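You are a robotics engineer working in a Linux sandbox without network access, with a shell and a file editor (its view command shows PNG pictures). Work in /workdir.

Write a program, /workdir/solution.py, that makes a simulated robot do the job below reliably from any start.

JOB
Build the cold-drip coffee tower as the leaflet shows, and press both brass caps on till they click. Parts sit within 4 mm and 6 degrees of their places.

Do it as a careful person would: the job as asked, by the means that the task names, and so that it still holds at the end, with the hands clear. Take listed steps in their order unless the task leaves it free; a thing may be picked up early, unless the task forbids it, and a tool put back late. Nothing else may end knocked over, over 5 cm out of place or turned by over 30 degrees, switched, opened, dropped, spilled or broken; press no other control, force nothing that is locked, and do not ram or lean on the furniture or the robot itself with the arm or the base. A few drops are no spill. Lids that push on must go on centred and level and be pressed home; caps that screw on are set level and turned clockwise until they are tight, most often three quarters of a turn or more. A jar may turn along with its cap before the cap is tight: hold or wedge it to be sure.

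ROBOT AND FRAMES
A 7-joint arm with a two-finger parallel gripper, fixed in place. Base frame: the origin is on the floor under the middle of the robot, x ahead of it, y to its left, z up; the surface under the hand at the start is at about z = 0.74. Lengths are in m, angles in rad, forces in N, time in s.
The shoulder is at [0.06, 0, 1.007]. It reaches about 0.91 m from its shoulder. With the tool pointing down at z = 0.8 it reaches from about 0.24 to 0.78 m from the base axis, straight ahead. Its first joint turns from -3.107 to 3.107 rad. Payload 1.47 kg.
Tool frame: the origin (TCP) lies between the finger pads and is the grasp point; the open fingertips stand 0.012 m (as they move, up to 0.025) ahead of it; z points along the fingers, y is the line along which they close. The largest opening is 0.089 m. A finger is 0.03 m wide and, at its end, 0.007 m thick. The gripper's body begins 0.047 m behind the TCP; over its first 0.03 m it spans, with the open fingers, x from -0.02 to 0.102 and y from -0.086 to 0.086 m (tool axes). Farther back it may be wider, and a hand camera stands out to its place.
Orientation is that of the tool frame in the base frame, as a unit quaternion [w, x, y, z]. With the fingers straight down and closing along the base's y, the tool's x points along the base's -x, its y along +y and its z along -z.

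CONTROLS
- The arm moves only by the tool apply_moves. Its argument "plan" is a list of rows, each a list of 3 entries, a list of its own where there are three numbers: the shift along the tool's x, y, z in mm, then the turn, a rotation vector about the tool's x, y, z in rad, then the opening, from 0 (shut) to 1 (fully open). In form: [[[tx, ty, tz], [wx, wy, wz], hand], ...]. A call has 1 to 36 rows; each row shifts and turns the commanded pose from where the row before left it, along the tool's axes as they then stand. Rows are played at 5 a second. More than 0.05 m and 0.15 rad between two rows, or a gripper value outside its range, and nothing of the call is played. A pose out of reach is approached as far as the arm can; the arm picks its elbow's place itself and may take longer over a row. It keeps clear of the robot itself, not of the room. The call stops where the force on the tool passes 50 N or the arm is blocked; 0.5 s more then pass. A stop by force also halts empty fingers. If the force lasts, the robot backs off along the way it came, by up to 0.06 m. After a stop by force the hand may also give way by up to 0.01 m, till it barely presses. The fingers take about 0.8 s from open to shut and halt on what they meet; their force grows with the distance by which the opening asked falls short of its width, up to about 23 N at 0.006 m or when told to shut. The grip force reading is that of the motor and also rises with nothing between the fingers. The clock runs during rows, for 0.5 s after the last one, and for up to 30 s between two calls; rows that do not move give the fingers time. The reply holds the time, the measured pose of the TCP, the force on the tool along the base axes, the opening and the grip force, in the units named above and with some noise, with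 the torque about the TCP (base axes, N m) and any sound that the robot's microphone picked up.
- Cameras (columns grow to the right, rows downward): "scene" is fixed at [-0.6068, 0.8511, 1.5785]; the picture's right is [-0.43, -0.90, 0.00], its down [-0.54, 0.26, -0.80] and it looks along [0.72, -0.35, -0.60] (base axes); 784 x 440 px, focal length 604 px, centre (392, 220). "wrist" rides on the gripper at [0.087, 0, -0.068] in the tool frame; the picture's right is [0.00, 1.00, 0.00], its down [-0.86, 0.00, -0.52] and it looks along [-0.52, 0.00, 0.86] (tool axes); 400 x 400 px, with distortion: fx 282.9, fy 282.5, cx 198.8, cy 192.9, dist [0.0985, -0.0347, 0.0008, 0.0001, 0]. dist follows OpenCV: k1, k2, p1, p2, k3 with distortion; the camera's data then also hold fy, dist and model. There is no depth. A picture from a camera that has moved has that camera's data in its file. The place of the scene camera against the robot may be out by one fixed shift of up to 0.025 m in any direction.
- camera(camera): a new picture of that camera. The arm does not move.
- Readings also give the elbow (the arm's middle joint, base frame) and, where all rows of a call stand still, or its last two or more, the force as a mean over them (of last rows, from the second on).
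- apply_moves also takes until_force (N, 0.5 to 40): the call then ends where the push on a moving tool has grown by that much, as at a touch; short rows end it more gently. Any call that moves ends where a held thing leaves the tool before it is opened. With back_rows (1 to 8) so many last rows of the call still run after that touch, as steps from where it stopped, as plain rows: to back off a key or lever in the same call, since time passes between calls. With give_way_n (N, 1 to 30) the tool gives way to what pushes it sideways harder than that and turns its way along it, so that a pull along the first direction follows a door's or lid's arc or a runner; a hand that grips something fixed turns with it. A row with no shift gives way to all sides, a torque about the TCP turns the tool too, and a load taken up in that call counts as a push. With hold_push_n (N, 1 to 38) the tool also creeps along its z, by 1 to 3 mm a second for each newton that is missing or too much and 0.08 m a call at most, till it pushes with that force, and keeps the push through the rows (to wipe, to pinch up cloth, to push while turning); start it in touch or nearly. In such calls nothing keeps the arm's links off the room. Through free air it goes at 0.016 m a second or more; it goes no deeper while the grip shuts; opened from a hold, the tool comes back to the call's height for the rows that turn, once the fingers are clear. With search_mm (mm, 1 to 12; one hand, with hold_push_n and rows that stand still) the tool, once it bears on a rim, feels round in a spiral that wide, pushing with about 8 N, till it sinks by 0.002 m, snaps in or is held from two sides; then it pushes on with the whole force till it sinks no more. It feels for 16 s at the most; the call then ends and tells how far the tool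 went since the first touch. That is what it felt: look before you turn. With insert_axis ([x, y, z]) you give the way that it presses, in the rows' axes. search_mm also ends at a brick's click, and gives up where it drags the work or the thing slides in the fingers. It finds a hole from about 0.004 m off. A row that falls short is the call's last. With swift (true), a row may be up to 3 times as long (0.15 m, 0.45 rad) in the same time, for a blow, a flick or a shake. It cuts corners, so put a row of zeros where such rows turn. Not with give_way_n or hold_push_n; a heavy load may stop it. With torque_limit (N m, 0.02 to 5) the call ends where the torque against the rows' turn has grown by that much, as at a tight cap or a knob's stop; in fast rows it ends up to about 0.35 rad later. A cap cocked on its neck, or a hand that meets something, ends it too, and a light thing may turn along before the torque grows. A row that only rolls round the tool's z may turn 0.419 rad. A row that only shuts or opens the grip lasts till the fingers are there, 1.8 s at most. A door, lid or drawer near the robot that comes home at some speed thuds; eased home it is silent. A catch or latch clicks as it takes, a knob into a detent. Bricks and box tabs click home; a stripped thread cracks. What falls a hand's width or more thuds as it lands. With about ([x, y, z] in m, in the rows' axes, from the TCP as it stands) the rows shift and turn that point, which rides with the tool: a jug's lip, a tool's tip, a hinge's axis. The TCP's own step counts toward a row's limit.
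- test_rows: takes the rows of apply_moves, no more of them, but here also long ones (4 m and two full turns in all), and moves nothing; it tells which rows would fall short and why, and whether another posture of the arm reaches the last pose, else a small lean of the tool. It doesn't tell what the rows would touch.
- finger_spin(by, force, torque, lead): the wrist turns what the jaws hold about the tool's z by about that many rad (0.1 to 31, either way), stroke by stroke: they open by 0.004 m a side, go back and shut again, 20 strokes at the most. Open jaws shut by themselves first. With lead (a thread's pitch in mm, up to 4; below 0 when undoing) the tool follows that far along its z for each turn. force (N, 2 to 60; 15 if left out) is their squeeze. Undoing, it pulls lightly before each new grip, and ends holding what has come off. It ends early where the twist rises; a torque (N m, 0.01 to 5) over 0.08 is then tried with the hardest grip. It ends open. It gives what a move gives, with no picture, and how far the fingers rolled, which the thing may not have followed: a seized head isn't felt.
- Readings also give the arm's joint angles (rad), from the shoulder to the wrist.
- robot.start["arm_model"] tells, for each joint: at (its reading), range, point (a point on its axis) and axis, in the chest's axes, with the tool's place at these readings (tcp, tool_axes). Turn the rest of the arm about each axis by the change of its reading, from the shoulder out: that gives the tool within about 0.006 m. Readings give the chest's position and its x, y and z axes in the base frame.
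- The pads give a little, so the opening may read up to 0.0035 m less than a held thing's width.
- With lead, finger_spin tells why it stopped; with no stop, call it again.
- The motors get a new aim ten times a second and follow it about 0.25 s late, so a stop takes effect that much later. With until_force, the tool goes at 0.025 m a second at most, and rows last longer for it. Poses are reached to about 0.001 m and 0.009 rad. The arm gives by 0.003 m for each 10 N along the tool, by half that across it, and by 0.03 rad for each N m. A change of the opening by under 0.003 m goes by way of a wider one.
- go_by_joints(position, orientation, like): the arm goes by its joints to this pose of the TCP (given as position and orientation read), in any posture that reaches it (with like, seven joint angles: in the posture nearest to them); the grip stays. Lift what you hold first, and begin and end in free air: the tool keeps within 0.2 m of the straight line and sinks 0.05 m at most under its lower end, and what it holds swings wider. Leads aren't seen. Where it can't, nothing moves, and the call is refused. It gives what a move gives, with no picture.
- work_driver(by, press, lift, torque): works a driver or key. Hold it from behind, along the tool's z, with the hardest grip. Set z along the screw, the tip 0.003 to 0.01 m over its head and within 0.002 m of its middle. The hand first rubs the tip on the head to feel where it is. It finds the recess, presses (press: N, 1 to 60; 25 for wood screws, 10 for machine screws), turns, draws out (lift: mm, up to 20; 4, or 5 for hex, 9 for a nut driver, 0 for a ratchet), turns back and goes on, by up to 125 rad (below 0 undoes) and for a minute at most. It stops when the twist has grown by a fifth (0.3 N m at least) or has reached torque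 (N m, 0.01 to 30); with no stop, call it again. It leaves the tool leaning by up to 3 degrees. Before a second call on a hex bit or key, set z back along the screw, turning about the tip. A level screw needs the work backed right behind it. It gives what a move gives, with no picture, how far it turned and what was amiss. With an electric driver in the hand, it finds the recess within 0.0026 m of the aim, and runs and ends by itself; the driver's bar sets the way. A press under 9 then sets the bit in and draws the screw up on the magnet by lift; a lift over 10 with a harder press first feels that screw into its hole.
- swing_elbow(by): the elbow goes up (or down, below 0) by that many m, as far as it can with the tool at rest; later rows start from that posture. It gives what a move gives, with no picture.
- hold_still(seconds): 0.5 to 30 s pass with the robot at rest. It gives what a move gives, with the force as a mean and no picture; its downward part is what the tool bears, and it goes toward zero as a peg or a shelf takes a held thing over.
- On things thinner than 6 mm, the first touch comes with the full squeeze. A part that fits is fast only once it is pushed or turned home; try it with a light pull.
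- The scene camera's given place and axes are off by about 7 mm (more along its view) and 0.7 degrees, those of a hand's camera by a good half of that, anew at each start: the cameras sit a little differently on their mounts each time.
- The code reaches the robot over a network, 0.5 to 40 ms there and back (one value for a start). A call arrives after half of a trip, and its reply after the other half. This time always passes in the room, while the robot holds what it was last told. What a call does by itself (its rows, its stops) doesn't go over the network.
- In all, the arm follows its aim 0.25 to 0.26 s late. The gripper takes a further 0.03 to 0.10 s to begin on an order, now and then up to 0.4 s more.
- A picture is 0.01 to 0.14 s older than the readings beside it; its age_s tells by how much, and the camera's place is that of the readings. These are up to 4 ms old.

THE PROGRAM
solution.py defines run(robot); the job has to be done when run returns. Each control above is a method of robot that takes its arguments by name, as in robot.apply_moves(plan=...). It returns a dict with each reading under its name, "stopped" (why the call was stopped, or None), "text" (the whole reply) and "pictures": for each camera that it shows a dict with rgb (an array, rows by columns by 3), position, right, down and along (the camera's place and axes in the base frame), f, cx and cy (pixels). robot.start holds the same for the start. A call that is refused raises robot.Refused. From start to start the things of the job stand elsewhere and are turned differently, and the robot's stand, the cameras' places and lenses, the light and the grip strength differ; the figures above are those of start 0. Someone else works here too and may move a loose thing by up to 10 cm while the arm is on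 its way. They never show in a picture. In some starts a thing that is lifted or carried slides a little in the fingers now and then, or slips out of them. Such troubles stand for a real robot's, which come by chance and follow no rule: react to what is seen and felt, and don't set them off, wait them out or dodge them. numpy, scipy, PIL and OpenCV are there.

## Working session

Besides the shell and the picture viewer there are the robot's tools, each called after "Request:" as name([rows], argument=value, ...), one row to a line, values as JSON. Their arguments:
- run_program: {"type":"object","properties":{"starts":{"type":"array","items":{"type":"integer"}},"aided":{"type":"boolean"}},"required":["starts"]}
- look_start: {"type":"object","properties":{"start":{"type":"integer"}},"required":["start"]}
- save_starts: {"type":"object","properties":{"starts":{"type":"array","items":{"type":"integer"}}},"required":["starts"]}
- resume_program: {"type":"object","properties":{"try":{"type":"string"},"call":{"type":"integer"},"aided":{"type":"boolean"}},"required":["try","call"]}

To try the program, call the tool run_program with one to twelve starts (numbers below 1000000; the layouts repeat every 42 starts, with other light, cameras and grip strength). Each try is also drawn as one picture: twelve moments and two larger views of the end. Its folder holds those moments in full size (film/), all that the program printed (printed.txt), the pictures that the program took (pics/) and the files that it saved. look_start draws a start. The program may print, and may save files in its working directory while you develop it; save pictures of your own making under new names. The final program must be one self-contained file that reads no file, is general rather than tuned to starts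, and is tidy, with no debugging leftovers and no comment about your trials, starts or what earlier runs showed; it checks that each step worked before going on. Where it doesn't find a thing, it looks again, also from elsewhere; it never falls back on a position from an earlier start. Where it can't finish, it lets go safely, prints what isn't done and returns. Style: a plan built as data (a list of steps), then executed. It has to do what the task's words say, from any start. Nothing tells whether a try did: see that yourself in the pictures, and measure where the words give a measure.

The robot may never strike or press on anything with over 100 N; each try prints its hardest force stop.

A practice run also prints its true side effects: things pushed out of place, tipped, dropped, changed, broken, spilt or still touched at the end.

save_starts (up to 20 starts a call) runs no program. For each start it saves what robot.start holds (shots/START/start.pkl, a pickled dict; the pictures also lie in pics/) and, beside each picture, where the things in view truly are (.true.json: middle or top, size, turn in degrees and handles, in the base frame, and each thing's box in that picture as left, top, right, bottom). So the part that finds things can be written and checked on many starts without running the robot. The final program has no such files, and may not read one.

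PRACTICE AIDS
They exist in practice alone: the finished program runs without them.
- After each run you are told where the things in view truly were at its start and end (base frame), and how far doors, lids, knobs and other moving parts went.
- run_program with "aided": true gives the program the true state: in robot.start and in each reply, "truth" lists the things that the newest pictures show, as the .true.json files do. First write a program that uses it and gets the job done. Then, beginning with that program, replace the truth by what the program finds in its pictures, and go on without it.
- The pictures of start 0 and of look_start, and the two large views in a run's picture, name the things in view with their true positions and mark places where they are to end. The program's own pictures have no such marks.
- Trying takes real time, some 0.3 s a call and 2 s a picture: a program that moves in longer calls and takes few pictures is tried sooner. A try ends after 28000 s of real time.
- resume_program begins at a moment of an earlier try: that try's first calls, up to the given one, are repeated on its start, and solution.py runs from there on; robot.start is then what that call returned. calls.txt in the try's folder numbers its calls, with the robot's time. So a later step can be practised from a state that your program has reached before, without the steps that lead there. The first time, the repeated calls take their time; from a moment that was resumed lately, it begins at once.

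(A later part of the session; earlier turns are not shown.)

```bash
cd /workdir && cat src/c_room.py
```

```text
# ---------------------------------------------------------------- room to move

SHOULDER = np.array([0.06, 0.0, 1.007])
UPPER_ARM, FOREARM, WRIST_OFFSET, HAND = 0.298, 0.351, 0.076, 0.247
DOWN = np.diag([1.0, -1.0, -1.0])
FINGER = ((0, 7), (10, 8.5), (20, 10), (35, 16), (46, 24), (54, 30), (61, 36), (75, 42))  # mm from the tip, thickness
PALM = ((0, -50, -82, 35), (0, 0, -82, 35), (0, 50, -82, 35), (0, 0, -130, 48), (0, 0, -185, 48),
        (0, 0, -245, 55), (93, 0, -78, 32), (60, 0, -120, 30))  # balls: x, y, z, radius in mm
PAD = 11  # mm from the fingertips to where the pads hold best


def bearing(point):
    return np.arctan2(point[1] - SHOULDER[1], point[0] - SHOULDER[0])


def hand(yaw, lean=0.0):
    """The tool's axes: fingers down, the camera's side toward yaw, the fingers leant that way."""
    return turn(z=yaw) @ turn(y=-lean) @ DOWN


def tipping(axis):
    """The rotation vector that takes the vertical to this axis."""
    return unit(np.cross(UP, axis + [1e-9, 0, 0])) * np.arccos(np.clip(axis[2], -1, 1))


def to_polar(tool):
    """Bearing, radius, height, yaw and two tilts of the tool, as seen from the shoulder."""
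    heading = bearing(tool.p)
    axes = turn(z=-heading) @ tool.R @ DOWN
    tilt = tipping(axes[:, 2])
    yaw = Pose(tool.p, turn(*-tilt) @ axes).yaw
    return np.array([heading, length(tool.p[:2] - SHOULDER[:2]), tool.p[2], yaw, tilt[0], tilt[1]])


def from_polar(polar):
    heading, radius, height, yaw, *tilt = polar
    place = np.r_[SHOULDER[:2], 0] + turn(z=heading) @ [radius, 0, height]
    return Pose(place, turn(z=heading) @ turn(*tilt) @ hand(yaw))


def wrist_of(tool):
    axis = tool.R[:, 2]
    inward = SHOULDER - tool.p
    return tool.p - HAND * axis + WRIST_OFFSET * unit(inward - (inward @ axis) * axis)


def spare_reach(tool):
    """How far the arm is from being stretched out or folded up."""
    span = length(wrist_of(tool) - SHOULDER)
    return min(UPPER_ARM + FOREARM - span, span - 0.17)


def strain(tool, lift):
    """How awkward the arm's posture is from this pose up to lift above it."""
    spare = min(spare_reach(tool), spare_reach(tool.raised(lift)))
    if spare < 0.004:
        return np.inf
    yaw, *tilt = to_polar(tool)[3:]
    if abs(yaw) > 2.6 or np.hypot(*tilt) > 1:
        return np.inf
    return 3 * max(0, 1 - spare / 0.025) ** 2 + 0.1 * yaw ** 2 + 0.5 * np.hypot(tilt[0], tilt[1] + 0.2)


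def drawn_in(polar):
    """The same pose, nearer to the shoulder if it is too far."""
    polar = polar.copy()
    while polar[1] > 0.45 and spare_reach(from_polar(polar)) < 0.004:
        polar[1] -= 0.004
    return polar


def arm_points(tool):
    """Points along the forearm and the upper arm, with the elbow up."""
    wrist = wrist_of(tool)
    span, way = length(wrist - SHOULDER), unit(wrist - SHOULDER)
    along = (UPPER_ARM ** 2 - FOREARM ** 2 + span ** 2) / (2 * span)
    elbow = SHOULDER + along * way + np.sqrt(max(UPPER_ARM ** 2 - along ** 2, 0)) * unit(UP - way[2] * way)
    return np.linspace(wrist, elbow, 7)


def hand_balls(opening):
    """The hand as rows of x, y, z, radius and the clearance that it should have."""
    tip = tip_depth(opening) / MM
    fingers = [(x, side * (opening / MM / 2 + out), tip - back, 0, 4 + back / 8)
               for side in (-1, 1) for x in np.linspace(-15, 15, 5) for back, out in ((0, 0), *FINGER)]
    return np.array(fingers + [(*ball, 22) for ball in PALM]) * MM


def is_near(tool, other):
    return length(tool.p - other.p) < 0.012 and abs(tool.R[:, 1] @ other.R[:, 1]) > 0.9


def beyond(*gaps):
    """The signed distance from a solid, given those from its faces."""
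    gaps = np.stack(gaps, -1)
    return length(np.maximum(gaps, 0)) + np.minimum(gaps.max(-1), 0)


def distance_to(thing, points):
    """From points to a thing; an upright one counts as reaching down to the table."""
    x, y, z = np.moveaxis(thing.pose.inward(points) / MM, -1, 0)
    if thing.name == "leaflet":
        return MM * beyond(np.abs(x) - 210, z * np.cos(LEAFLET_SLOPE) - y * np.sin(LEAFLET_SLOPE) - 4, z - 266)
    shape = thing.shape
    under = -z - (1000 if thing.pose.tilt < 0.5 else 0)
    gaps = [beyond(np.abs(x) - dx, np.abs(y - at) - dy, z - high, under) for at, dx, dy, high in shape.boxes]
    for at, radius, _, high in shape.drums:
        out = np.hypot(x - at, y)
        hollow = shape.bore - out if 0 < shape.bore < radius else under
        gaps.append(beyond(out - radius, hollow, z - high))
    return MM * np.min(gaps, 0)


class Room:
    """The space that the things leave for the arm."""

    def __init__(self, things, snags=()):
        self.things, self.snags = things, snags
        kit = [thing.middle for thing in things if thing.name != "leaflet"] + [SHOULDER]
        self.border = ConvexHull(np.vstack([point + circle(0.07, 0, 8) for point in kit])[:, :2]).equations

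    def leeway(self, tools, opening, load=(), margin=0.0):
        """For each tool pose the least clearance, as a share of the one wished for; load is held points."""
        balls = np.vstack([hand_balls(opening), *([*point, 0, 0.005] for point in load)])
        centres = np.array([np.vstack([tool.outward(balls[:, :3]), arm_points(tool)]) for tool in tools])
        radii, wishes = np.vstack([balls[:, 3:], np.tile([0.05, 0.03], (centres.shape[1] - len(balls), 1))]).T
        gaps = np.min([distance_to(thing, centres) for thing in self.things], 0)
        gaps = np.minimum(gaps, centres[..., 2] - TABLE + 2 * MM * (radii == 0))
        return np.minimum(((gaps - radii) / (wishes + margin)).min(1), 1)

    def trespass(self, tool):
        """How far the camera goes low outside the kit, where strange things may stand."""
        camera = tool.outward(np.array(PALM[-2][:3]) * MM)
        out = (self.border @ [camera[0], camera[1], 1]).max()
        return max(0.0, min(out + 0.03, TABLE + 0.2 - camera[2]))

    def costs(self, tools, opening, lift):
        """How awkward each tool pose is to come down to from lift above it; infinite where it can't be done."""
        costs = np.array([strain(tool, lift) + 3 * sum(is_near(tool, snag) for snag in self.snags) for tool in tools])
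        reached = np.flatnonzero(np.isfinite(costs))
        if len(reached):
            leeway = self.leeway([tools[i] for i in reached], opening)
            trespass = np.array([self.trespass(tools[i]) for i in reached])
            costs[reached] += np.where(leeway > 0.2, 10 * (1 - leeway) ** 2 + 30 * trespass, np.inf)
        return costs

    def route(self, start, goal, opening, load=()):
        """Tool poses up from start, over everything and down to goal; both are given in polar form."""
        def leeway(*corners):
            tools = [from_polar(corners[0]), *sweep(corners[0], corners[-1], 4)]
            return self.leeway(tools, opening, load, margin=0.015).min()

        near = length(from_polar(start).p[:2] - from_polar(goal).p[:2]) < 0.03 and abs(start[3] - goal[3]) < 0.4
        wishes = leeway(start), min(leeway(start), leeway(goal)) if near else 1, leeway(goal)
        hang = max([0.025, *(point[2] for point in load)])
        lowest = max(min(start[2], goal[2]), 0 if near else TABLE + 0.095 + hang)
        options = []
        for height in np.arange(lowest, 1.26, 0.025):
            up, over = (drawn_in(np.r_[end[:2], max(end[2], height), end[3:]]) for end in (start, goal))
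            legs = (start, up), (up, over), (over, goal)
            options.append((max(wish - leeway(*leg) for leg, wish in zip(legs, wishes)), height, legs))
            if options[-1][0] < 0.1:
                break
        lack, _, legs = min(options)
        if lack > 0.6:
            raise Trouble("there is no free way for the arm")
        return [tool for leg in legs for tools in [sweep(*leg)] for tool in tools + tools[-1:]]


def sweep(start, goal, per_row=1):
    """Tool poses from one polar pose to another, as far apart as the rows of a call may be."""
    change = goal - start
    shift = length(change[:3] * [max(start[1], goal[1]), 1, 1])
    twist = abs(change[0] + change[3]) + length(change[4:]) + abs(change[0]) * max(length(start[4:]), length(goal[4:]))
    count = per_row * int(np.ceil(max(shift / 0.04, twist / 0.13)))
    return [from_polar(start + change * (i + 1) / count) for i in range(count)]


class Grip(NamedTuple):
    cost: float
    tool: Pose      # in the part's frame
    opening: float  # of the fingers as they come down


@cache
def grips(shape):
    """Ways to hold a part, the surest first."""
    hold, options = shape.hold, []

    def add(cost, axes, offset, height):
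        place = np.array([offset, 0, height]) * MM - axes[:, 2] * (tip_depth(hold.width * MM) - PAD * MM)
        for play, risk in ((6, 0), (3, 1)):
            options.append(Grip(cost + risk, Pose(place, axes), (hold.width + 2 * play) * MM))

    for lean in np.linspace(-0.6, 0.6, 17 if shape.is_round else 13):
        cost = 2 * abs(lean) + 6 * lean ** 2
        if shape.is_round:
            lowest = hold.floor + PAD * np.cos(lean) + 15 * abs(np.sin(lean))
            add(cost, hand(0, lean), 0, max(hold.tip + PAD / np.cos(lean), lowest))
            continue
        rolls, offsets = (0, -0.08, 0.08, -0.14, 0.14, -0.21, 0.21, -0.28, 0.28), (0, -18, 18, -36, 36, -52, 52, -67, 67)
        for roll, offset, bite in itertools.product(rolls, offsets, (10, 6.5, 3.5)):
            height = hold.top - bite - hold.width / 2 * abs(np.tan(roll)) + PAD * np.cos(lean)
            add(cost + 18 * abs(roll) + (offset / 35) ** 2 + (10 - bite) ** 2 / 25,
                turn(x=roll) @ hand(0, lean), offset - PAD * np.sin(lean), height)
    return sorted(options, key=lambda grip: grip.cost)


def likenesses(shape, pose):
    """The poses in which a part looks the same as in this one."""
    return [Pose(pose.p, pose.R @ spin) for spin in spins(np.pi / 18 if shape.is_round else np.pi)]


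def headroom(shape):
    """How far above its grip the hand is clear of a part and sees it."""
    return max(0.055, shape.height - shape.hold.tip * MM + 0.02)


def best_tool(room, shape, pose, in_part, opening, lift):
    """The cost and the tool's pose for holding a part at this pose, given the tool's pose in the part's frame."""
    tools = [like @ in_part for like in likenesses(shape, pose)]
    costs = room.costs(tools, opening, lift)
    return costs.min(), tools[costs.argmin()]


def seating_tool(room, step, seat, in_part):
    shape = SHAPES[step.part]
    return best_tool(room, shape, seat, in_part, (shape.hold.width + 2) * MM, (step.travel + 20) * MM)


class Take(NamedTuple):
    """A way to pick a part up."""
    cost: float
    part: Thing = None
    grip: Grip = None
    tool: Pose = None


def best_take(room, part, step=None, seat=None):
    """The best way to take a part; given a step and its seat, one with which it can be seated too."""
    best = Take(np.inf)
    for grip in grips(part.shape):
        if grip.cost >= best.cost:
            break
        cost, tool = best_tool(room, part.shape, part.pose, grip.tool, grip.opening, headroom(part.shape))
        cost += grip.cost
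        if step and cost < best.cost:
            cost += seating_tool(room, step, seat, grip.tool)[0]
        if cost < best.cost:
            best = Take(cost, part, grip, tool)
    return best
```

```bash
cd /workdir && cat src/d_arm.py
```

```text
# ---------------------------------------------------------------- the arm

class Arm:
    """The robot's controls, in terms of tool poses."""

    def __init__(self, robot):
        self.robot, self.mount = robot, Mount()
        self.jaws = OPEN
        self.sounds = []
        self.read(robot.start)
        self.aim = self.pose  # the commanded pose

    def read(self, reply):
        w, x, y, z = reply["orientation"]
        self.pose = Pose(np.array(reply["position"]), Rotation.from_quat([x, y, z, w]).as_matrix())
        self.force = np.array(reply.get("mean force", reply["contact_force"]))
        self.opening, self.stopped = reply["opening"], reply["stopped"]
        self.joints = np.array(reply["joint angles"])
        if reply.get("heard"):
            self.sounds.append(str(reply["heard"]))

    @property
    def polar(self):
        polar = to_polar(self.aim)
        polar[3] = wrap(polar[3] + self.joints[6]) - self.joints[6]
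        return polar

    def follow(self, tools, **options):
        """Commands the poses, one a row; tells whether the arm got through without a stop."""
        for first in range(0, len(tools), 36):
            path = [self.aim, *tools[first:first + 36]]
            moves = [before.inverse() @ after for before, after in zip(path, path[1:])]
            rows = [[(move.p / MM).tolist(), rotvec(move.R).tolist(), min(1.0, self.jaws / OPEN)] for move in moves]
            self.read(self.robot.apply_moves(plan=rows, **options))
            self.aim = path[-1]
            lag = self.pose.p - self.aim.p
            if not self.stopped and length(lag) > (6 + length(self.force)) * MM:
                self.stopped = "it fell short"
            if self.stopped:
                way = unit(path[-1].p - path[0].p)
                self.aim = self.aim.shifted(way * (way @ lag)) if "on the row's line" in self.stopped else self.pose
                return False
            if length(self.force) < 2 and len(rows) > 3:
                self.aim = Pose(self.aim.p + 0.3 * lag, self.aim.R @ turn(*0.3 * rotvec(self.aim.R.T @ self.pose.R)))
        return True

    def untwist(self):
        """Brings the joints back to their plain posture; the tool must be high in free air."""
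        like = self.joints * [0, 1, 0, 1, 0, 1, 0] + [self.polar[0], 0, 0, 0, 0, 0, -self.polar[3]]
        x, y, z, w = Rotation.from_matrix(self.pose.R).as_quat().tolist()
        self.read(self.robot.go_by_joints(position=self.pose.p.tolist(), orientation=[w, x, y, z], like=like.tolist()))
        self.aim = self.pose

    def line(self, goal, step=0.02, rest=0, **options):
        """Goes straight to the goal and stays there for some rows."""
        shift, twist = goal.p - self.aim.p, rotvec(self.aim.R.T @ goal.R)
        count = max(1, int(np.ceil(max(length(shift) / step, length(twist) / 0.1))))
        shares = np.minimum(np.arange(1, count + rest + 1) / count, 1)
        return self.follow([Pose(self.aim.p + s * shift, self.aim.R @ turn(*s * twist)) for s in shares], **options)

    def ease(self, goal, until_force=5):
        """Goes gently to the goal or to a touch, making up for how far the tool is off its aim."""
        amended = Pose(goal.p + self.aim.p - self.pose.p, goal.R @ self.pose.R.T @ self.aim.R)
        return self.line(amended, step=0.002, until_force=until_force)

    def set_jaws(self, opening):
        self.jaws = opening
        self.follow([self.aim] * 2)

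    def look(self):
        picture = self.robot.camera(camera="wrist")["pictures"]["wrist"]
        return View(picture, self.pose, self.opening, self.mount)
```

```bash
cd /workdir && cat src/e_bench.py
```

```text
# ---------------------------------------------------------------- what is where

class Bench:
    """What is known of the things: the tower so far, the loose parts and the fixtures."""

    def __init__(self, base):
        self.base = base
        self.fitted = {}  # by the step that fitted them
        self.loose, self.fixtures = [], []
        self.mat_tint = None
        self.ground = None  # points of the table that lie within the kit
        self.snags = []  # tool poses at which a grip has failed

    @property
    def tower(self):
        return [self.base, *self.fitted.values()]

    @property
    def things(self):
        return self.tower + self.loose + self.fixtures

    def room(self, without=None):
        return Room([thing for thing in self.things if thing is not without], self.snags)

    def missing(self):
        names = [thing.name for thing in self.things]
        return [name for name in PARTS if names.count(name) < SHAPES[name].count]

    def drawn_place(self, step):
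        """Where the leaflet has the step's part."""
        return self.base.pose @ Pose(np.array([step.side * PIN, 0, step.height * MM]), np.eye(3))

    def seat(self, step):
        """Where the step's part goes, given how the parts under it have come to sit."""
        place = self.drawn_place(step)
        offsets = {done.side: self.drawn_place(done).inward(thing.pose.outward(UP * thing.shape.height)) * [1, 1, 0]
                   for done, thing in self.fitted.items() if done.part == step.on and step.side in (0, done.side)}
        if not offsets:
            return place
        skew = (offsets[1][1] - offsets[-1][1]) / (2 * PIN) if len(offsets) == 2 else 0
        return place @ Pose(np.mean(list(offsets.values()), 0), turn(z=skew))

    def search(self, views, centre, radius):
        """Looks in the views for the parts that are missing."""
        centre = np.r_[centre[:2], TABLE]
        found = [thing for name in self.missing()
                 for thing in find_upright(views, name, centre, radius, self.mat_tint, self.things)]
        for thing in sorted(found, key=lambda thing: -thing.score):
            taken = any(overlap(thing, other) for other in [self.base, *self.loose])
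            if thing.score > FOUND and thing.name in self.missing() and not taken:
                self.loose.append(thing)

    def is_gone(self, views, thing):
        score, in_sight = outline_match(views, thing, self.things)
        return in_sight > 0.5 and score < GONE

    def forget_moved(self, views):
        """Forgets the loose parts that the views show to have gone, and tells which."""
        gone = [thing for thing in self.loose if self.is_gone(views, thing)]
        self.loose = [thing for thing in self.loose if thing not in gone]
        return gone

    def move_tower(self, pose):
        before = self.base.pose
        for thing in self.tower:
            thing.pose = nudged(thing.pose, np.r_[pose.p - before.p, 0, 0, pose.yaw - before.yaw], before.p, np.eye(3))

    def follow_tower(self, views):
        """Fits the tower to the views; tells whether it is where it was taken to be."""
        before = self.base.pose
        fit(views, self.tower, (1, 1, 0, 0, 0, 0.5), self.things)
        self.base.score, in_sight = outline_match(views, self.base, self.things)
        if self.base.score < FOUND:
            self.move_tower(before)
        return self.base.score >= FOUND or in_sight < 0.2

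    def refind_tower(self, views):
        """Finds the tower after a shift, and forgets its newest parts if they have come off."""
        before = self.base.pose
        outline = np.vstack([thing.outline_in(before) for thing in self.tower])
        outline = thinned(outline[unhidden(views[-1], before.outward(outline[:, :3]), self.tower)], 80)
        options = []
        for pose in [before, *best_poses(views, outline, disc(before.p, 0.13, 3 * MM),
                                         [turn(z=angle) @ before.R for angle in np.radians(np.arange(-88, 91, 2))], 4)]:
            self.move_tower(pose)
            self.follow_tower(views)
            options.append((-self.base.score, self.base.pose))
        cost, pose = min(options, key=COST)
        self.move_tower(pose if -cost > FOUND else before)
        while -cost > FOUND and self.fitted and self.is_gone(views, self.tower[-1]):
            self.fitted.popitem()

    def room_at(self, step, without=None):
        """The room as it will be when the step's turn has come."""
        earlier = [done for done in PLAN[:PLAN.index(step)] if done.action == "fit"]
        used = {done.part for done in earlier} - {step.part}
        tower = [Thing(done.part, self.drawn_place(done)) for done in earlier]
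        loose = [thing for thing in self.loose if thing.name not in used and thing is not without]
        return Room([self.base, *tower, *loose, *self.fixtures])

    def free_spots(self, part):
        """Upright poses for a part on the table, the roomiest first."""
        others = [thing for thing in self.things if thing is not part]
        from_tower = distance_to(self.base, self.ground)
        out = length(self.ground[:, :2] - SHOULDER[:2])
        spots = []
        for spin in spins(np.pi if part.shape.is_round else np.pi / 12, np.pi):
            points = self.ground[:, None] + part.shape.hull @ spin.T
            gaps = np.min([distance_to(other, points).min(1) for other in others], 0)
            merit = np.minimum(gaps, 0.05) + 0.3 * np.minimum(from_tower, 0.12) - 2 * (out - 0.45) ** 2 / 3
            spots += [(merit[i], Pose(self.ground[i], spin)) for i in np.flatnonzero(gaps > 0.008)]
        return [pose for _, pose in sorted(spots, key=lambda spot: -spot[0])[:150]]

    def parking(self, part, in_part):
        """The cost and the tool's pose for setting a part down where it is easy to take when its turn comes."""
        step = next(step for step in PLAN if step.part == part.name)
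        room, later = self.room(part), self.room_at(step, part)
        opening = (part.shape.hold.width + 8) * MM
        drop = max(0, 2 * MM - in_part.outward(hand_balls(opening)[:, :3])[:, 2].min())
        plain = grips(part.shape)[0]
        best = np.inf, None
        for rank, spot in enumerate(self.free_spots(part)):
            cost, tool = best_tool(room, part.shape, spot.raised(drop), in_part, opening, headroom(part.shape))
            cost += 0.03 * rank + best_tool(later, part.shape, spot, plain.tool, plain.opening, 0.05)[0]
            best = min(best, (cost, tool), key=COST)
            if best[0] < 0.03 * rank + 0.6:
                break
        return best

    def mark_ground(self):
        border = ConvexHull([thing.pose.p[:2] + aside[:2] for thing in [self.base, *self.loose]
                             for aside in circle(0.02, 0, 6)]).equations
        points = disc(self.base.pose.p, 0.45, 0.015)
        self.ground = points[(np.c_[points[:, :2], np.ones(len(points))] @ border.T).max(1) < 0]

    def find_stands(self, views):
        for name, kept in (("rack", "shelf"), ("peg board", "dark post")):
            parts = [thing for thing in self.loose if kept in thing.name]
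            stand = parts and find_stand(views, name, parts, self.things)
            if stand and stand.score > 0.5:
                self.fixtures.append(stand)
```

```bash
cd /workdir && cat src/f_build.py
```

```text
# ---------------------------------------------------------------- the work

# Looks at the kit: the spot seen (left of the base, beyond it), the hand's yaw and its lean.
SURVEY = ((0.2, 0.04, 0.4, 0.5), (0.25, -0.15, 1.3, 0.35), (0.2, -0.07, 2.6, 0.1), (0, -0.15, 0, 0.15),
          (-0.16, 0.05, 0, 0.5), (-0.3, 0.02, -0.7, 0.45), (-0.26, -0.17, -1.6, 0.35), (-0.17, 0.02, -2.7, 0.1))
PATCHES = ((0, 0), (0, -0.2), (0.22, -0.15), (0.25, 0.08), (0, 0.16), (-0.25, 0.08), (-0.22, -0.15),
           (-0.42, -0.1), (0.42, -0.1))
NUDGES = np.vstack([np.zeros((2, 3)), circle(1.5 * MM, 0, 5)])  # off the aim, for a part that does not go in
AWKWARD = 3.5  # a grip's cost from which it pays to move the part first
TRIES = 8


class Builder:
    def __init__(self, robot):
        self.robot, self.arm = robot, Arm(robot)
        self.bench = None
        self.held = self.in_part = None  # the part in the hand, and the tool's pose in its frame
        self.clicked = set()  # the sides on which a cap was heard to click

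    @property
    def undone(self):
        fitted = self.bench.fitted if self.bench else {}
        return [step for step in PLAN if step._replace(action="fit") not in fitted
                or step.action == "press" and step.side not in self.clicked]

    # ---- getting about

    def travel(self, goal):
        """Goes to the goal over everything; an arm that has wound itself up is unwound on the way."""
        arm = self.arm
        if max(abs(arm.joints[2]), abs(arm.joints[4])) > 1.2:
            self.go_over([arm.polar[0], 0.42, 1.2 if self.held else 1.14, 0, 0, 0])
            arm.untwist()
        self.go_over(drawn_in(to_polar(goal)))

    def go_over(self, polar):
        arm = self.arm
        load = self.in_part.inward(self.held.shape.hull) if self.held else ()
        opening = arm.opening if self.held else max(arm.jaws, arm.opening)
        tools = self.bench.room(self.held).route(arm.polar, np.array(polar), opening, load)
        if not arm.follow(tools + tools[-1:]):
            raise Trouble(f"the arm was stopped on its way: {arm.stopped}")

    def look_from_above(self, spot, axes, height):
        sight = axes @ [-0.4, 0, 0.92]
        place = spot - axes @ self.arm.mount.pose.p
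        polar = to_polar(Pose(place + sight * (height - place[2]) / sight[2], axes))
        polar[1] = max(polar[1], 0.3)
        if self.bench:
            self.travel(from_polar(polar))
        else:
            tools = sweep(self.arm.polar, drawn_in(polar))
            self.arm.follow(tools + tools[-1:] * 2)
        return self.arm.look()

    def look_round(self):
        base = self.bench.base.pose.p
        axes = turn(z=bearing(base))
        height = max(1.08, self.bench.tower[-1].middle[2] + 0.12)
        looks = SURVEY if self.arm.polar[3] > -0.3 else SURVEY[::-1]
        return [self.look_from_above(base + axes @ [out, left, 0], axes @ hand(yaw, lean), height)
                for left, out, yaw, lean in looks]

    def look_about(self, spot):
        spot = np.r_[spot[:2], TABLE]
        yaws = (-1.2, 0, 1.2) if self.arm.polar[3] < 0 else (1.2, 0, -1.2)
        by_tower = length(spot[:2] - self.bench.base.pose.p[:2]) < 0.3
        height = max([0.98] + [thing.middle[2] + 0.12 for thing in self.bench.tower if by_tower])
        return [self.look_from_above(spot, hand(bearing(spot) + yaw, 0.3), height) for yaw in yaws]

    # ---- finding things

    def find_base(self):
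        scene = self.robot.start["pictures"]["scene"]
        eye, along = np.array(scene["position"]), np.array(scene["along"])
        ahead = bearing(eye + along * (0.8 - eye[2]) / along[2])
        for aside, out in itertools.product((0, 0.5, -0.5, 1, -1, 1.5, -1.5), (0.58, 0.42)):
            spot = from_polar([ahead + aside, out, TABLE, 0, 0, 0]).p
            view = self.look_from_above(spot, hand(ahead + aside, 0.5), 1.17)
            base = find_upright([view], "base", spot, 0.32, None)[0]
            if base.score > FOUND:
                return base, view
        raise Trouble("the tower's base is nowhere in sight")

    def survey(self):
        base, overview = self.find_base()
        bench = self.bench = Bench(base)
        views = [overview, *self.look_round()]
        calibrate(views, [base], (16, 12, 8, 6, 4, 3, 2, 2))
        around = np.vstack([circle(radius, 0, 40) for radius in (0.115, 0.13, 0.145)])
        bench.mat_tint = log_tint(views, base.pose.outward(around))
        bench.search(views, base.pose.p, 0.45)
        bench.fixtures.append(find_leaflet(views, base.pose, bearing(base.pose.p)))
        for yaw in (-1.6, 0, 1.6):
            tool = Pose(base.pose.p + UP * 0.12, hand(bearing(base.pose.p) + yaw))
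            if bench.room().costs([tool], OPEN, 0)[0] < 2:
                self.travel(tool)
                views.append(self.arm.look())
        calibrate(views, [base, *bench.loose], (6, 4, 3, 2, 1.5, 1.5), zoom_slack=0.01)
        if bench.missing():
            self.look_everywhere()
        bench.find_stands(views)
        bench.mark_ground()

    def look_everywhere(self, wanted=PARTS):
        """Goes over the kit and its surroundings, patch by patch, till none of the wanted parts is missing."""
        bench = self.bench
        axes = turn(z=bearing(bench.base.pose.p))
        for left, out in PATCHES:
            if set(wanted) & set(bench.missing()):
                spot = bench.base.pose.p + axes @ [out, left, 0]
                views = self.look_about(spot)
                bench.forget_moved(views)
                bench.search(views, spot, 0.2)

    def take_stock(self, spot):
        """Brings what is known up to date around a spot where something went amiss."""
        bench = self.bench
        views = self.look_about(spot)
        if length(spot[:2] - bench.base.pose.p[:2]) < 0.15:
            bench.refind_tower(views)
        bench.forget_moved(views)
        bench.search(views, spot, 0.25)
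        if bench.missing():
            views = self.look_round()
            bench.forget_moved(views)
            bench.search(views, bench.base.pose.p, 0.5)

    # ---- handling parts

    def pick(self, take):
        """Looks at the part from close by, grips it and lifts it off its place."""
        arm, bench, part = self.arm, self.bench, take.part
        in_part = part.pose.inverse() @ take.tool
        arm.jaws = OPEN
        self.travel(take.tool.raised(headroom(part.shape)))
        views = [arm.look()]
        for thing in bench.forget_moved(views):
            raise Trouble(f"the {thing.name} is not where it was")
        self.sight(views, part)
        arm.set_jaws(take.grip.opening)
        bench.snags.append(part.pose @ in_part)
        if not arm.line((part.pose @ in_part).raised(0.004), step=0.005, rest=1, until_force=4):
            raise Trouble(f"the fingers met something beside the {part.name}")
        self.sight([*views, arm.look()], part)
        tool = part.pose @ in_part
        if not arm.ease(tool, until_force=4) and arm.pose.p[2] > tool.p[2] + 2.5 * MM:
            raise Trouble(f"the fingers met something beside the {part.name}")
        arm.set_jaws(0)
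        self.held, self.in_part = part, part.pose.inverse() @ arm.pose
        self.in_part = self.in_part.shifted(in_part.R[:, 1] * (in_part.R[:, 1] @ (in_part.p - self.in_part.p)))
        if abs(arm.opening - part.shape.hold.width * MM + MM) > 4 * MM:
            self.held = None
            arm.set_jaws(take.grip.opening)
            raise Trouble(f"the fingers missed the {part.name}")
        if not arm.line(arm.aim.raised(0.035), step=0.01):
            raise Trouble(f"the {part.name} did not come up: {arm.stopped}")
        bench.snags.clear()

    def sight(self, views, part):
        """Pins down a loose part's pose; the last view must show it."""
        pose, shape = part.pose, part.shape
        level = TABLE + shape.rest * MM
        if shape.is_round and pose.tilt < 0.12 and abs(pose.p[2] - level) < 3 * MM:
            foot = np.r_[part.middle[:2], np.clip(pose.p[2], level - MM, level)]
            part.pose = Pose(foot, turn(*-tipping(pose.R[:, 2])) @ pose.R)
        fit(views, [part], (3, 3, 0.03, 0.3, 0.3, 2), self.bench.things)
        if rate(views[-1:], part, None, self.bench.things).score < (FOUND if len(views) == 1 else GONE):
            self.bench.loose.remove(part)
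            raise Trouble(f"the {part.name} is not where it was")

    def is_holding(self):
        return self.held and self.arm.opening > 0.5 * self.held.shape.hold.width * MM

    def follow_held(self, view):
        """Sees how the part has slid in the fingers."""
        part, things = self.held, self.bench.things
        across = view.tool.R[:, 1]
        ahead = unit(np.cross(across, UP))
        axes = np.c_[ahead, across, np.cross(ahead, across)]
        expected = Thing(part.name, view.tool @ self.in_part.inverse())
        pads = view.tool.outward(UP * (tip_depth(view.opening) - PAD * MM / 2))
        options = []
        for down, tip in itertools.product(np.arange(-3, 16, 3) * MM, (0, -0.12, 0.12, -0.24, 0.24)):
            part.pose = nudged(expected.pose, np.array([0, 0, -down, 0, tip, 0]), pads, axes)
            fit([view], [part], (0.03, 0.05, 3, 0.3, 2, 0.5), things, (3, 2, 1.5), axes, pads)
            options.append((outline_match([view], part, things)[0] - 0.2 * abs(tip) - 4 * abs(down), part.pose))
        score, part.pose = max(options, key=lambda option: option[0])
        if score < GONE:
            raise Trouble(f"the {part.name} is not to be made out in the fingers")
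        self.in_part = part.pose.inverse() @ view.tool

    def seating(self, step):
        """The tool's pose with the held part on its seat."""
        cost, tool = seating_tool(self.bench.room(self.held), step, self.bench.seat(step), self.in_part)
        if cost == np.inf:
            raise Trouble(f"the {step.part} can't be seated as it is held")
        return tool

    def seat_held(self, step):
        """Lines the held part up over its seat and lowers it till it bears there."""
        arm, bench = self.arm, self.bench
        lift = (step.travel + 20) * MM
        for nudge in NUDGES:
            tool = self.seating(step)
            in_seat = bench.seat(step).inverse() @ tool @ self.in_part.inverse()
            self.travel(tool.raised(lift))
            view = arm.look()
            self.follow_held(view)
            if not bench.follow_tower([view]) or bench.is_gone([view], bench.tower[-1]):
                raise Trouble("the tower is not as it was")
            tool = (bench.seat(step) @ in_seat @ self.in_part).shifted(nudge)
            arm.sounds.clear()
            if self.lower(tool, step.travel * MM):
                return
            arm.line(arm.aim.raised(max(0.0, tool.p[2] + lift - arm.aim.p[2])), step=0.005, until_force=10)
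        raise Trouble(f"the {step.part} will not go onto its seat")

    def lower(self, tool, travel):
        """Tells whether the held part came to bear with the tool at this pose."""
        arm = self.arm
        heights = travel + 5 * MM, travel + 2 * MM, -10 * MM
        free = arm.line(tool.raised(travel + 8 * MM), step=0.005, until_force=5)
        free = free and all(arm.ease(tool.raised(height)) for height in heights)
        if self.is_holding() and 2 * MM < arm.pose.p[2] - tool.p[2] < travel - 2 * MM:
            arm.line(Pose(np.r_[arm.pose.p[:2], tool.p[2] - 10 * MM], arm.aim.R), step=0.002, until_force=8)
        if not self.is_holding():
            raise Trouble(f"the {self.held.name} slipped out of the fingers")
        return not free and arm.pose.p[2] - tool.p[2] < 2.7 * MM

    def let_go(self):
        """Opens as far as there is room, and rises clear of the part."""
        arm, part = self.arm, self.held
        room = self.bench.room(part)
        part.pose = arm.pose @ self.in_part.inverse()
        openings = part.shape.hold.width * MM + np.array([12, 8, 5, 3.5]) * MM
        arm.set_jaws(next((wide for wide in openings if room.leeway([arm.pose], wide)[0] > 0.4), openings[-1]))
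        self.held = None
        arm.line(from_polar(drawn_in(to_polar(arm.aim.raised(headroom(part.shape))))), step=0.01)
        arm.set_jaws(OPEN)

    def set_down(self):
        """Stands the held part on a free spot of the table."""
        cost, tool = self.bench.parking(self.held, self.in_part)
        if cost == np.inf:
            raise Trouble(f"there is no room to set the {self.held.name} down")
        self.travel(tool.raised(0.03))
        self.arm.line(tool.raised(-0.012), step=0.003, until_force=4)
        part = self.held
        self.let_go()
        part.pose = Pose(np.r_[part.pose.p[:2], TABLE], turn(*-tipping(part.pose.R[:, 2])) @ part.pose.R)
        turns = [turn(z=angle) for angle in np.radians(np.arange(-10, 11, 2))]
        part.pose = find_nearby([self.arm.look()], part, disc(0, 0.02, 0.002), turns, self.bench.things).pose

    def recover(self):
        """After a trouble: empties the hand and looks at how things stand."""
        arm, spot = self.arm, self.arm.pose.p
        if self.held and not self.is_holding():
            self.bench.loose.remove(self.held)
            self.held = None
        arm.line(from_polar(drawn_in(to_polar(arm.aim.raised(0.04)))), step=0.01)
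        if self.held:
            self.set_down()
        arm.jaws = OPEN
        self.take_stock(spot)

    # ---- the steps

    def fetch_early(self, step):
        """Brings parts forward that the growing tower would get in the way of."""
        bench = self.bench
        for later in self.undone:
            for part in [thing for thing in bench.loose if thing.name == later.part != step.part]:
                then = best_take(bench.room_at(later, part), part).cost
                take = best_take(bench.room(part), part) if then > AWKWARD else Take(np.inf)
                if take.cost + AWKWARD < then and take.cost + bench.parking(part, take.grip.tool)[0] + 1 < then:
                    self.pick(take)
                    self.set_down()

    def fit(self, step):
        bench = self.bench
        if step.part not in [thing.name for thing in bench.loose]:
            self.look_everywhere([step.part])
        self.fetch_early(step)
        parts = [thing for thing in bench.loose if thing.name == step.part]
        if not parts:
            raise Trouble(f"no {step.part} is in sight")
        take = min((best_take(bench.room(part), part, step, bench.seat(step)) for part in parts), key=COST)
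        if take.cost == np.inf:
            take = min((best_take(bench.room(part), part) for part in parts), key=COST)
        if take.cost == np.inf:
            raise Trouble(f"the {step.part} can't be reached")
        self.pick(take)
        self.seat_held(step)
        self.let_go()
        self.check_seat(step, take.part)
        if step.part == "brass cap":
            self.note_click(step)

    def check_seat(self, step, part):
        """Counts the part as fitted once it is seen on its seat."""
        arm, bench = self.arm, self.bench
        seat, views = bench.seat(step), []
        for yaw in (0, -np.copysign(1.2, arm.polar[3])):
            if yaw:
                self.travel(Pose(arm.aim.p + UP * 0.02, turn(z=yaw) @ arm.aim.R))
            views.append(arm.look())
            part.pose = seat
            home = find_nearby(views, part, disc(0, 3 * MM, MM), [np.eye(3)], bench.things, (1, 1, 0.05, 0, 0, 1))
            shifts = np.vstack([disc(UP * height * MM, 0.012, 0.002) for height in np.arange(0, step.travel + 6, 2)])
            tilts = [np.eye(3), *(turn(*axis) for angle in (0.1, 0.2, 0.35) for axis in circle(angle, 0, 8))]
            rival = find_nearby(views, part, shifts, tilts, bench.things)
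            if home.score > max(0.8 * FOUND, 0.75 * rival.score) and length(home.pose.p - seat.p) < 4.5 * MM:
                part.pose, part.score = home.pose, home.score
                bench.loose.remove(part)
                bench.fitted[step] = part
                return
        part.pose = rival.pose
        raise Trouble(f"the {part.name} is not on its seat")

    def note_click(self, step):
        if any(word in sound for sound in self.arm.sounds for word in ("snap", "click")):
            self.clicked.add(step.side)

    def press(self, step):
        """Presses a cap with the shut fingertips, a little harder each time, till it clicks."""
        arm, bench = self.arm, self.bench
        cap = bench.fitted[step._replace(action="fit")]
        options = []
        for lean in (0, 0.15, 0.3):
            axes = hand(0, lean)
            in_cap = Pose(UP * cap.shape.height - axes @ [-0.012 * (lean > 0), 0, tip_depth(0)], axes)
            cost, tool = best_tool(bench.room(cap), cap.shape, cap.pose, in_cap, 0, 0.02)
            options.append((cost + 5 * lean, tool))
        _, tool = min(options, key=COST)
        arm.jaws = 0
        self.travel(tool.raised(0.02))
        arm.sounds.clear()
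        for force in (8, 14, 22):
            if step.side not in self.clicked:
                arm.ease(tool.raised(-0.02), until_force=force)
                self.note_click(step)
        arm.line(tool.raised(0.03))
        if step.side not in self.clicked:
            raise Trouble("the cap did not click")

    def build(self):
        """Works through the plan; a step that fails is tried again after a fresh look."""
        failures = Counter()
        while self.undone:
            step = self.undone[0]
            try:
                if failures[step]:
                    self.recover()
                    step = self.undone[0]
                getattr(self, step.action)(step)
            except (Trouble, self.robot.Refused) as trouble:
                print(f"{step.action} {step.part}: {trouble}")
                failures[step] += 1
                if failures[step] == TRIES:
                    return

    def stand_clear(self):
        if self.is_holding():
            self.set_down()
        self.held, self.arm.jaws = None, OPEN
        if self.bench:
            self.travel(from_polar([bearing(self.bench.base.pose.p), 0.33, 1.15, 0, 0, 0]))


def run(robot):
    builder = Builder(robot)
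    for stages in ((builder.survey, builder.build), (builder.stand_clear,)):
        try:
            for stage in stages:
                stage()
        except (Trouble, robot.Refused) as trouble:
            print(trouble)
    for step in builder.undone:
        print(f"not done: {step.action} {step.part}")
```

```bash
cd /workdir && cat dev/wrap.py; cat dev/dropall.py; cat ed.py; cat sumlog.sh; cat dev/ld.py; cat dev/tfallen.py
```

```text
# ================= dev wrapper =================
import pickle as _pk, sys as _sys, time as _time, traceback as _tb
np.set_printoptions(suppress=True,linewidth=200,precision=1)
_NAME={'tower base':'base','coffee beaker':'beaker','brass dripper':'dripper'}
class _D: seen={}; truth=None; shots=[]; last=None; log=None; b=None; step=None; t=0
def _say(*a): print(f'{_D.t:6.1f}',*a,file=_D.log,flush=True)
def _who(n=2):
    f=_sys._getframe(n); out=[]
    while f and len(out)<3:
        if isinstance(f.f_locals.get('self'),Builder) and not f.f_code.co_name.startswith(('_','<')): out.append(f.f_code.co_name)
        f=f.f_back
    return '<'.join(out)
def _true(t):
    c=[x for x in _D.truth or [] if _NAME.get(x['name'],x['name'])==t.name]
    if not c: return ''
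    x=min(c,key=lambda x:length(t.middle-x['centre'])); return f"dT={(t.middle-x['centre'])*1000} tiltT={x['tilt']}"
def _desc(t): return f"{t.name} s={t.score:.2f} at {t.middle*1000} tilt {np.degrees(t.pose.tilt):.1f} {_true(t)}"
class _Proxy:
    def __init__(s,r): s.r=r; s.start=r.start; s.Refused=r.Refused; _D.truth=r.start.get('truth'); _D.last=r.start; s.n=0
    def __getattr__(s,name):
        def call(**kw):
            s.n+=1
            try: r=getattr(s.r,name)(**kw)
            except s.Refused as e: _say('REFUSED',name,e); raise
            _D.truth=r.get('truth',_D.truth)
            for x in r.get('truth',[]):
                old=_D.seen.setdefault(x['name'],[]); nm=_NAME.get(x['name'],x['name']); c=np.array(x['centre'])
                if all(length(o-c)>.004 for o in old):
                    if nm in SHAPES and len(old)>=SHAPES[nm].count and not (_D.b.held and _D.b.held.name==nm): _say(f'#{s.n} TRUTH MOVED',nm,'to',c*1000,'tilt',x['tilt'])
                    old.append(c)
            if name=='camera':
                b=_D.b; st=[(t.name,t.pose.p,t.pose.R,t is b.held) for t in b.bench.things] if b and b.bench else []
                _D.shots.append(dict(n=s.n,who=_who(),step=tuple(_D.step or ()),pictures=r['pictures'],truth=_D.truth,things=st,last={k:v for k,v in _D.last.items() if k not in('pictures','truth')},mount=(b.arm.mount.pose.p,b.arm.mount.pose.R,b.arm.mount.zoom)))
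                _say(f'#{s.n} look',_who())
            elif 'position' in r:
                _D.last=r; _D.t=r['time']; _D.n=s.n
            return r
        return call
def _patch(cls,name,after):
    old=getattr(cls,name)
    def _new(self,*a,**k):
        out=old(self,*a,**k); after(self,out,*a,**k); return out
    setattr(cls,name,_new)
def _after_follow(arm,out,tools,**k):
    L=_D.last; g=tools[-1]; extra=[l for l in L['text'].split('\n') if l.split(':')[0] not in L and l.strip() and not l.startswith(('joints allow','stopped'))]
    _say(f"#{_D.n} {_who(3)} n={len(tools)} p={arm.pose.p*1000} err={(arm.pose.p-g.p)*1000} {np.degrees(length(rotvec(g.R.T@arm.pose.R))):.1f}d F={arm.force} w={arm.opening*1000:.1f}/{arm.jaws*1000:.0f}",k or '',(arm.stopped or '').replace('the force on the tool changed by as much as was asked','TOUCH').split('; the commanded')[0],' '.join(extra)[:200],'HEARD '+str(L['heard']) if L.get('heard') else '')
_patch(Arm,'follow',_after_follow)
def _after_survey(b,out):
    m=b.arm.mount; _say('mount',(m.pose.p-Mount().pose.p)*1000,rotvec(m.pose.R@Mount().pose.R.T)*1000,f'{m.zoom:.4f}','missing',b.bench.missing(),'cpu',_time.process_time())
    for t in b.bench.things: _say('   ',_desc(t))
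_patch(Builder,'survey',_after_survey)
_fit=fit
def fit(views,group,*a,**k):
    before=group[0].pose; mid=group[0].middle; out=_fit(views,group,*a,**k); f=_sys._getframe(1)
    if isinstance(f.f_locals.get('self'),(Builder,Bench)) and f.f_code.co_name!='follow_held':
        t=group[0]; sc=outline_match(views,t,_D.b.bench.things)
        _say('    fit',f.f_code.co_name,t.name,'moved',(t.middle-mid)*1000,np.degrees(rotvec(t.pose.R@before.R.T)),f's={sc[0]:.2f}/{sc[1]:.2f} tilt {np.degrees(t.pose.tilt):.1f}',_true(t))
    return out
_fh=Builder.follow_held
def _follow_held(b,view):
    was=view.tool@b.in_part.inverse(); _fh(b,view); t=b.held
    _say('    HELD',t.name,'moved',(t.pose.p-was.p)@view.tool.R*1000,np.degrees(rotvec(t.pose.R@was.R.T))@view.tool.R,'s=%.2f/%.2f'%outline_match([view],t,b.bench.things),f'tilt {np.degrees(t.pose.tilt):.1f}',_true(t))
Builder.follow_held=_follow_held
_patch(Builder,'lower',lambda b,o,tool,tr:_say('    LOWER',b.held.name,o,(b.arm.pose.p-tool.p)*1000))
_patch(Builder,'check_seat',lambda b,o,step,part:_say('    SEATED',_desc(part),'off',(part.pose.p-b.bench.drawn_place(step).p)*1000))
_pick=Builder.pick
def _pick2(b,take):
    _say('    TAKE',take.part.name,f'cost {take.cost:.1f}/{take.grip.cost:.1f}',take.grip.tool.p*1000,np.degrees(tipping(-take.grip.tool.R[:,2])[:2]),f'w {take.grip.opening*1000:.0f} spare {spare_reach(take.tool)*1000:.0f} yaw {to_polar(take.tool)[3]:.1f}'); return _pick(b,take)
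Builder.pick=_pick2
def _step(name):
    old=getattr(Builder,name)
    def _new(self,step,*a,**k):
        _D.step=step; _say('==',*step[:3]); return old(self,step,*a,**k)
    setattr(Builder,name,_new)
_step('fit'); _step('press')
_patch(Builder,'__init__',lambda b,o,r:setattr(_D,'b',b))
_patch(Arm,'untwist',lambda a,o:_say('UNTWIST',a.joints*10,a.pose.p*1000,a.stopped))
_fn=find_nearby
def find_nearby(views,t,*a,**k):
    o=_fn(views,t,*a,**k); _say('    near',_desc(o),'off',(o.pose.p-t.pose.p)*1000); return o
_patch(Trouble,'__init__',lambda e,o,*a:_say('TROUBLE',*a))
_run=run
def run(robot):
    _D.log=open('log.txt','w')
    try: _run(_Proxy(robot))
    except Exception: _say(_tb.format_exc()); print(_tb.format_exc()[-600:])
    finally:
        _pk.dump(_D.shots,open('shots.pkl','wb')); print('t',_D.t,'pics',len(_D.shots),'cpu',round(_time.process_time()))

def _build(b):
    rng=np.random.default_rng(int(b.bench.base.pose.p[0]*1e6)); arm,bench=b.arm,b.bench
    for step in [s for s in PLAN if s.action=='fit']:
        _D.step=step
        try:
            parts=[t for t in bench.loose if t.name==step.part]
            if not parts: continue
            take=min((best_take(bench.room(p),p) for p in parts),key=COST)
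            if take.cost>8: continue
            b.pick(take)
            tool=(bench.seat(step)@Pose(b.in_part.p,np.eye(3))); goal=Pose(tool.p+UP*.04,hand(bearing(tool.p)+rng.uniform(-1.3,1.3)))
            tools=bench.room(b.held).route(arm.polar,drawn_in(to_polar(goal)),arm.opening,b.in_part.inward(b.held.shape.hull))
            k=int(rng.integers(0,max(1,len(tools)-6))); path=[arm.aim,*tools[:k+4]]
            moves=[x.inverse()@y for x,y in zip(path,path[1:])]
            arm.read(b.robot.apply_moves(plan=[[(m.p/MM).tolist(),rotvec(m.R).tolist(),0 if i<k else min(1,(arm.opening+.008)/OPEN)] for i,m in enumerate(moves)]))
            arm.aim=arm.pose; bench.loose.remove(b.held)
        except Trouble:
            if b.held in bench.loose: bench.loose.remove(b.held)
            arm.jaws=OPEN; arm.line(arm.aim.raised(.05))
        b.held=None; arm.jaws=OPEN
    _D.step=('after',); b.look_round()
    axes=turn(z=bearing(bench.base.pose.p))
    for left,out in PATCHES[:7]: b.look_about(bench.base.pose.p+axes@[out,left,0])
    PLAN.clear()
Builder.build=_build
def sub(f,*pairs):
    f='/workdir/'+f; s=open(f).read()
    for o,n in zip(pairs[::2],pairs[1::2]):
        assert s.count(o)==1,(s.count(o),o); s=s.replace(o,n)
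    open(f,'w').write(s)
def span(f,a,b,new):
    f='/workdir/'+f; s=open(f).read(); assert s.count(a)==1,(s.count(a),a); i=s.index(a); j=len(s) if b is None else s.index(b,i+len(a)); open(f,'w').write(s[:i]+new+s[j:])
#!/bin/bash
# sumlog.sh NNN : troubles and oddities of a run batch
for d in runs/$1_start*; do echo "-- $d"; grep -h -E "TROUBLE|TRUTH MOVED|REFUSED|UNTWIST|Error|mount|HEARD|LOWER.*False" $d/log.txt | sed -E 's/ p=.*HEARD/ HEARD/' | grep -v "HEARD.*snap" | head -${2:-8} | cut -c1-170; done
import sys,pickle,time,glob,json,os
exec(''.join(open(f).read() for f in sorted(glob.glob('/workdir/src/*.py'))))
np.set_printoptions(suppress=True,linewidth=200,precision=2)
NAME={'tower base':'base','coffee beaker':'beaker','brass dripper':'dripper'}
def tool_of(r):
    w,x,y,z=r['orientation']; return Pose(np.array(r['position']),Rotation.from_quat([x,y,z,w]).as_matrix())
def load(run): return {s['n']:s for s in pickle.load(open(glob.glob(f'/workdir/runs/{run}/shots.pkl')[-1],'rb'))}
def mount_of(s):
    m=Mount(); m.pose=Pose(*s['mount'][:2]); m.zoom=s['mount'][2]; return m
def view_of(s,m=None): return View(s['pictures']['wrist'],tool_of(s['last']),s['last']['opening'],m or mount_of(s))
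def things_of(s): return [Thing(n,Pose(p,R)) for n,p,R,h in s['things']]
def draw(s,things=None,scale=1,crop=None,m=None):
    v=view_of(s,m); im=cv2.resize(s['pictures']['wrist']['rgb'][...,::-1].copy(),None,fx=scale,fy=scale,interpolation=cv2.INTER_CUBIC)
    for t in things or []:
        e=match_edges(v,t,things,1.5)
        for p,g in zip(v.project(e.points),e.gaps): cv2.circle(im,tuple(((p+.5)*scale-.5).round().astype(int).tolist()),1 if scale>2 else 0,(0,255,0) if abs(g)<.8 else (0,0,255),-1)
    if crop is not None:
        c,h=crop; c=(v.project(c)*scale).astype(int); h=int(h*scale); im=np.pad(im,((h,h),(h,h),(0,0))); c=np.clip(c,0,int(400*scale)); im=im[c[1]:c[1]+2*h,c[0]:c[0]+2*h].copy()
    cv2.putText(im,str(s['n']),(3,13),0,.45,(0,0,255),1); return im
def sheet(ims,cols,out='/workdir/v/a.png'):
    ims=list(ims)
    while len(ims)%cols: ims.append(ims[0]*0)
    cv2.imwrite(out,np.vstack([np.hstack(ims[k:k+cols]) for k in range(0,len(ims),cols)]))
exec(open('/workdir/dev/ld.py').read())
def scene(run):
    S=load(run); L=list(S.values()); first=[s for s in L if s['step']][0]; m=mount_of(first); th=things_of(first)
    old=[view_of(s,m) for s in L if not s['step']]
    if run.startswith('014'): A=[s for s in L if s['step']==('after',)]
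    else:
        i=[k for k,s in enumerate(L) if 'look_round<take_stock' in s['who']][0]; A=L[i:i+8]+L[i-3:i]
    T={}
    for s in A:
        for x in s['truth']:
            n=NAME.get(x['name'],x['name'])
            if n in PARTS and x['centre'][2]>.7: T[n,tuple(np.round(x['centre'],2))]=dict(x,name=n)
    known=[t for t in th if t.name not in PARTS]
    for x in T.values():
        if x['tilt']<20: known.append(Thing(x['name'],Pose(x['centre']-UP*SHAPES[x['name']].height/2,turn(z=np.radians(x['yaw'])))))
    mat=log_tint(old,th[0].pose.outward(np.vstack([circle(r,0,40) for r in (.115,.13,.145)])))
    return A,[view_of(s,m) for s in A],old,known,[x for x in T.values() if x['tilt']>=20],mat
if __name__=='__main__':
  ims=[]
  for run in sys.argv[2:]:
    A,V,old,known,F,mat=scene(run); base=known[0]
    for name in sorted({x['name'] for x in F}):
        t0=time.time(); C=find_fallen(V[:8],[v.since(min(old,key=lambda o:length(o.camera.p-v.camera.p))) for v in V[:8]],name,[(base.pose.p,.45),(base.pose.p+UP*.024,.1)],mat,known); U=[]
        for t in C:
            if all(length(t.middle-u.middle)>.006 or t.pose.R[:,2]@u.pose.R[:,2]<.9 for u in U): U.append(t)
        def d(t):
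            x=min((x for x in F if x['name']==name),key=lambda x:length(t.middle-x['centre'])); return f"{t.score:.2f}/{outline_match(V[:8],t,known)[0]:.2f}/old{outline_match(old,t)[0]:.2f} d{length(t.middle-x['centre'])*1000:.0f} t{np.degrees(t.pose.tilt):.0f}/{x['tilt']}"
        print(run,name,' | '.join(d(t) for t in U[:3]),round(time.time()-t0),flush=True)
        t=U[0]; near=sorted([i for i,v in enumerate(V) if v.shows(t.pose.outward(t.shape.hull)).mean()>.9],key=lambda i:length(V[i].camera.p-t.middle))[:1]
        for i in near: ims+=[draw(A[i],x,2.6,(t.middle,60),V[0].mount) for x in (None,[t])]
  sheet(ims,4,f'/workdir/v/{sys.argv[1]}.png')
```

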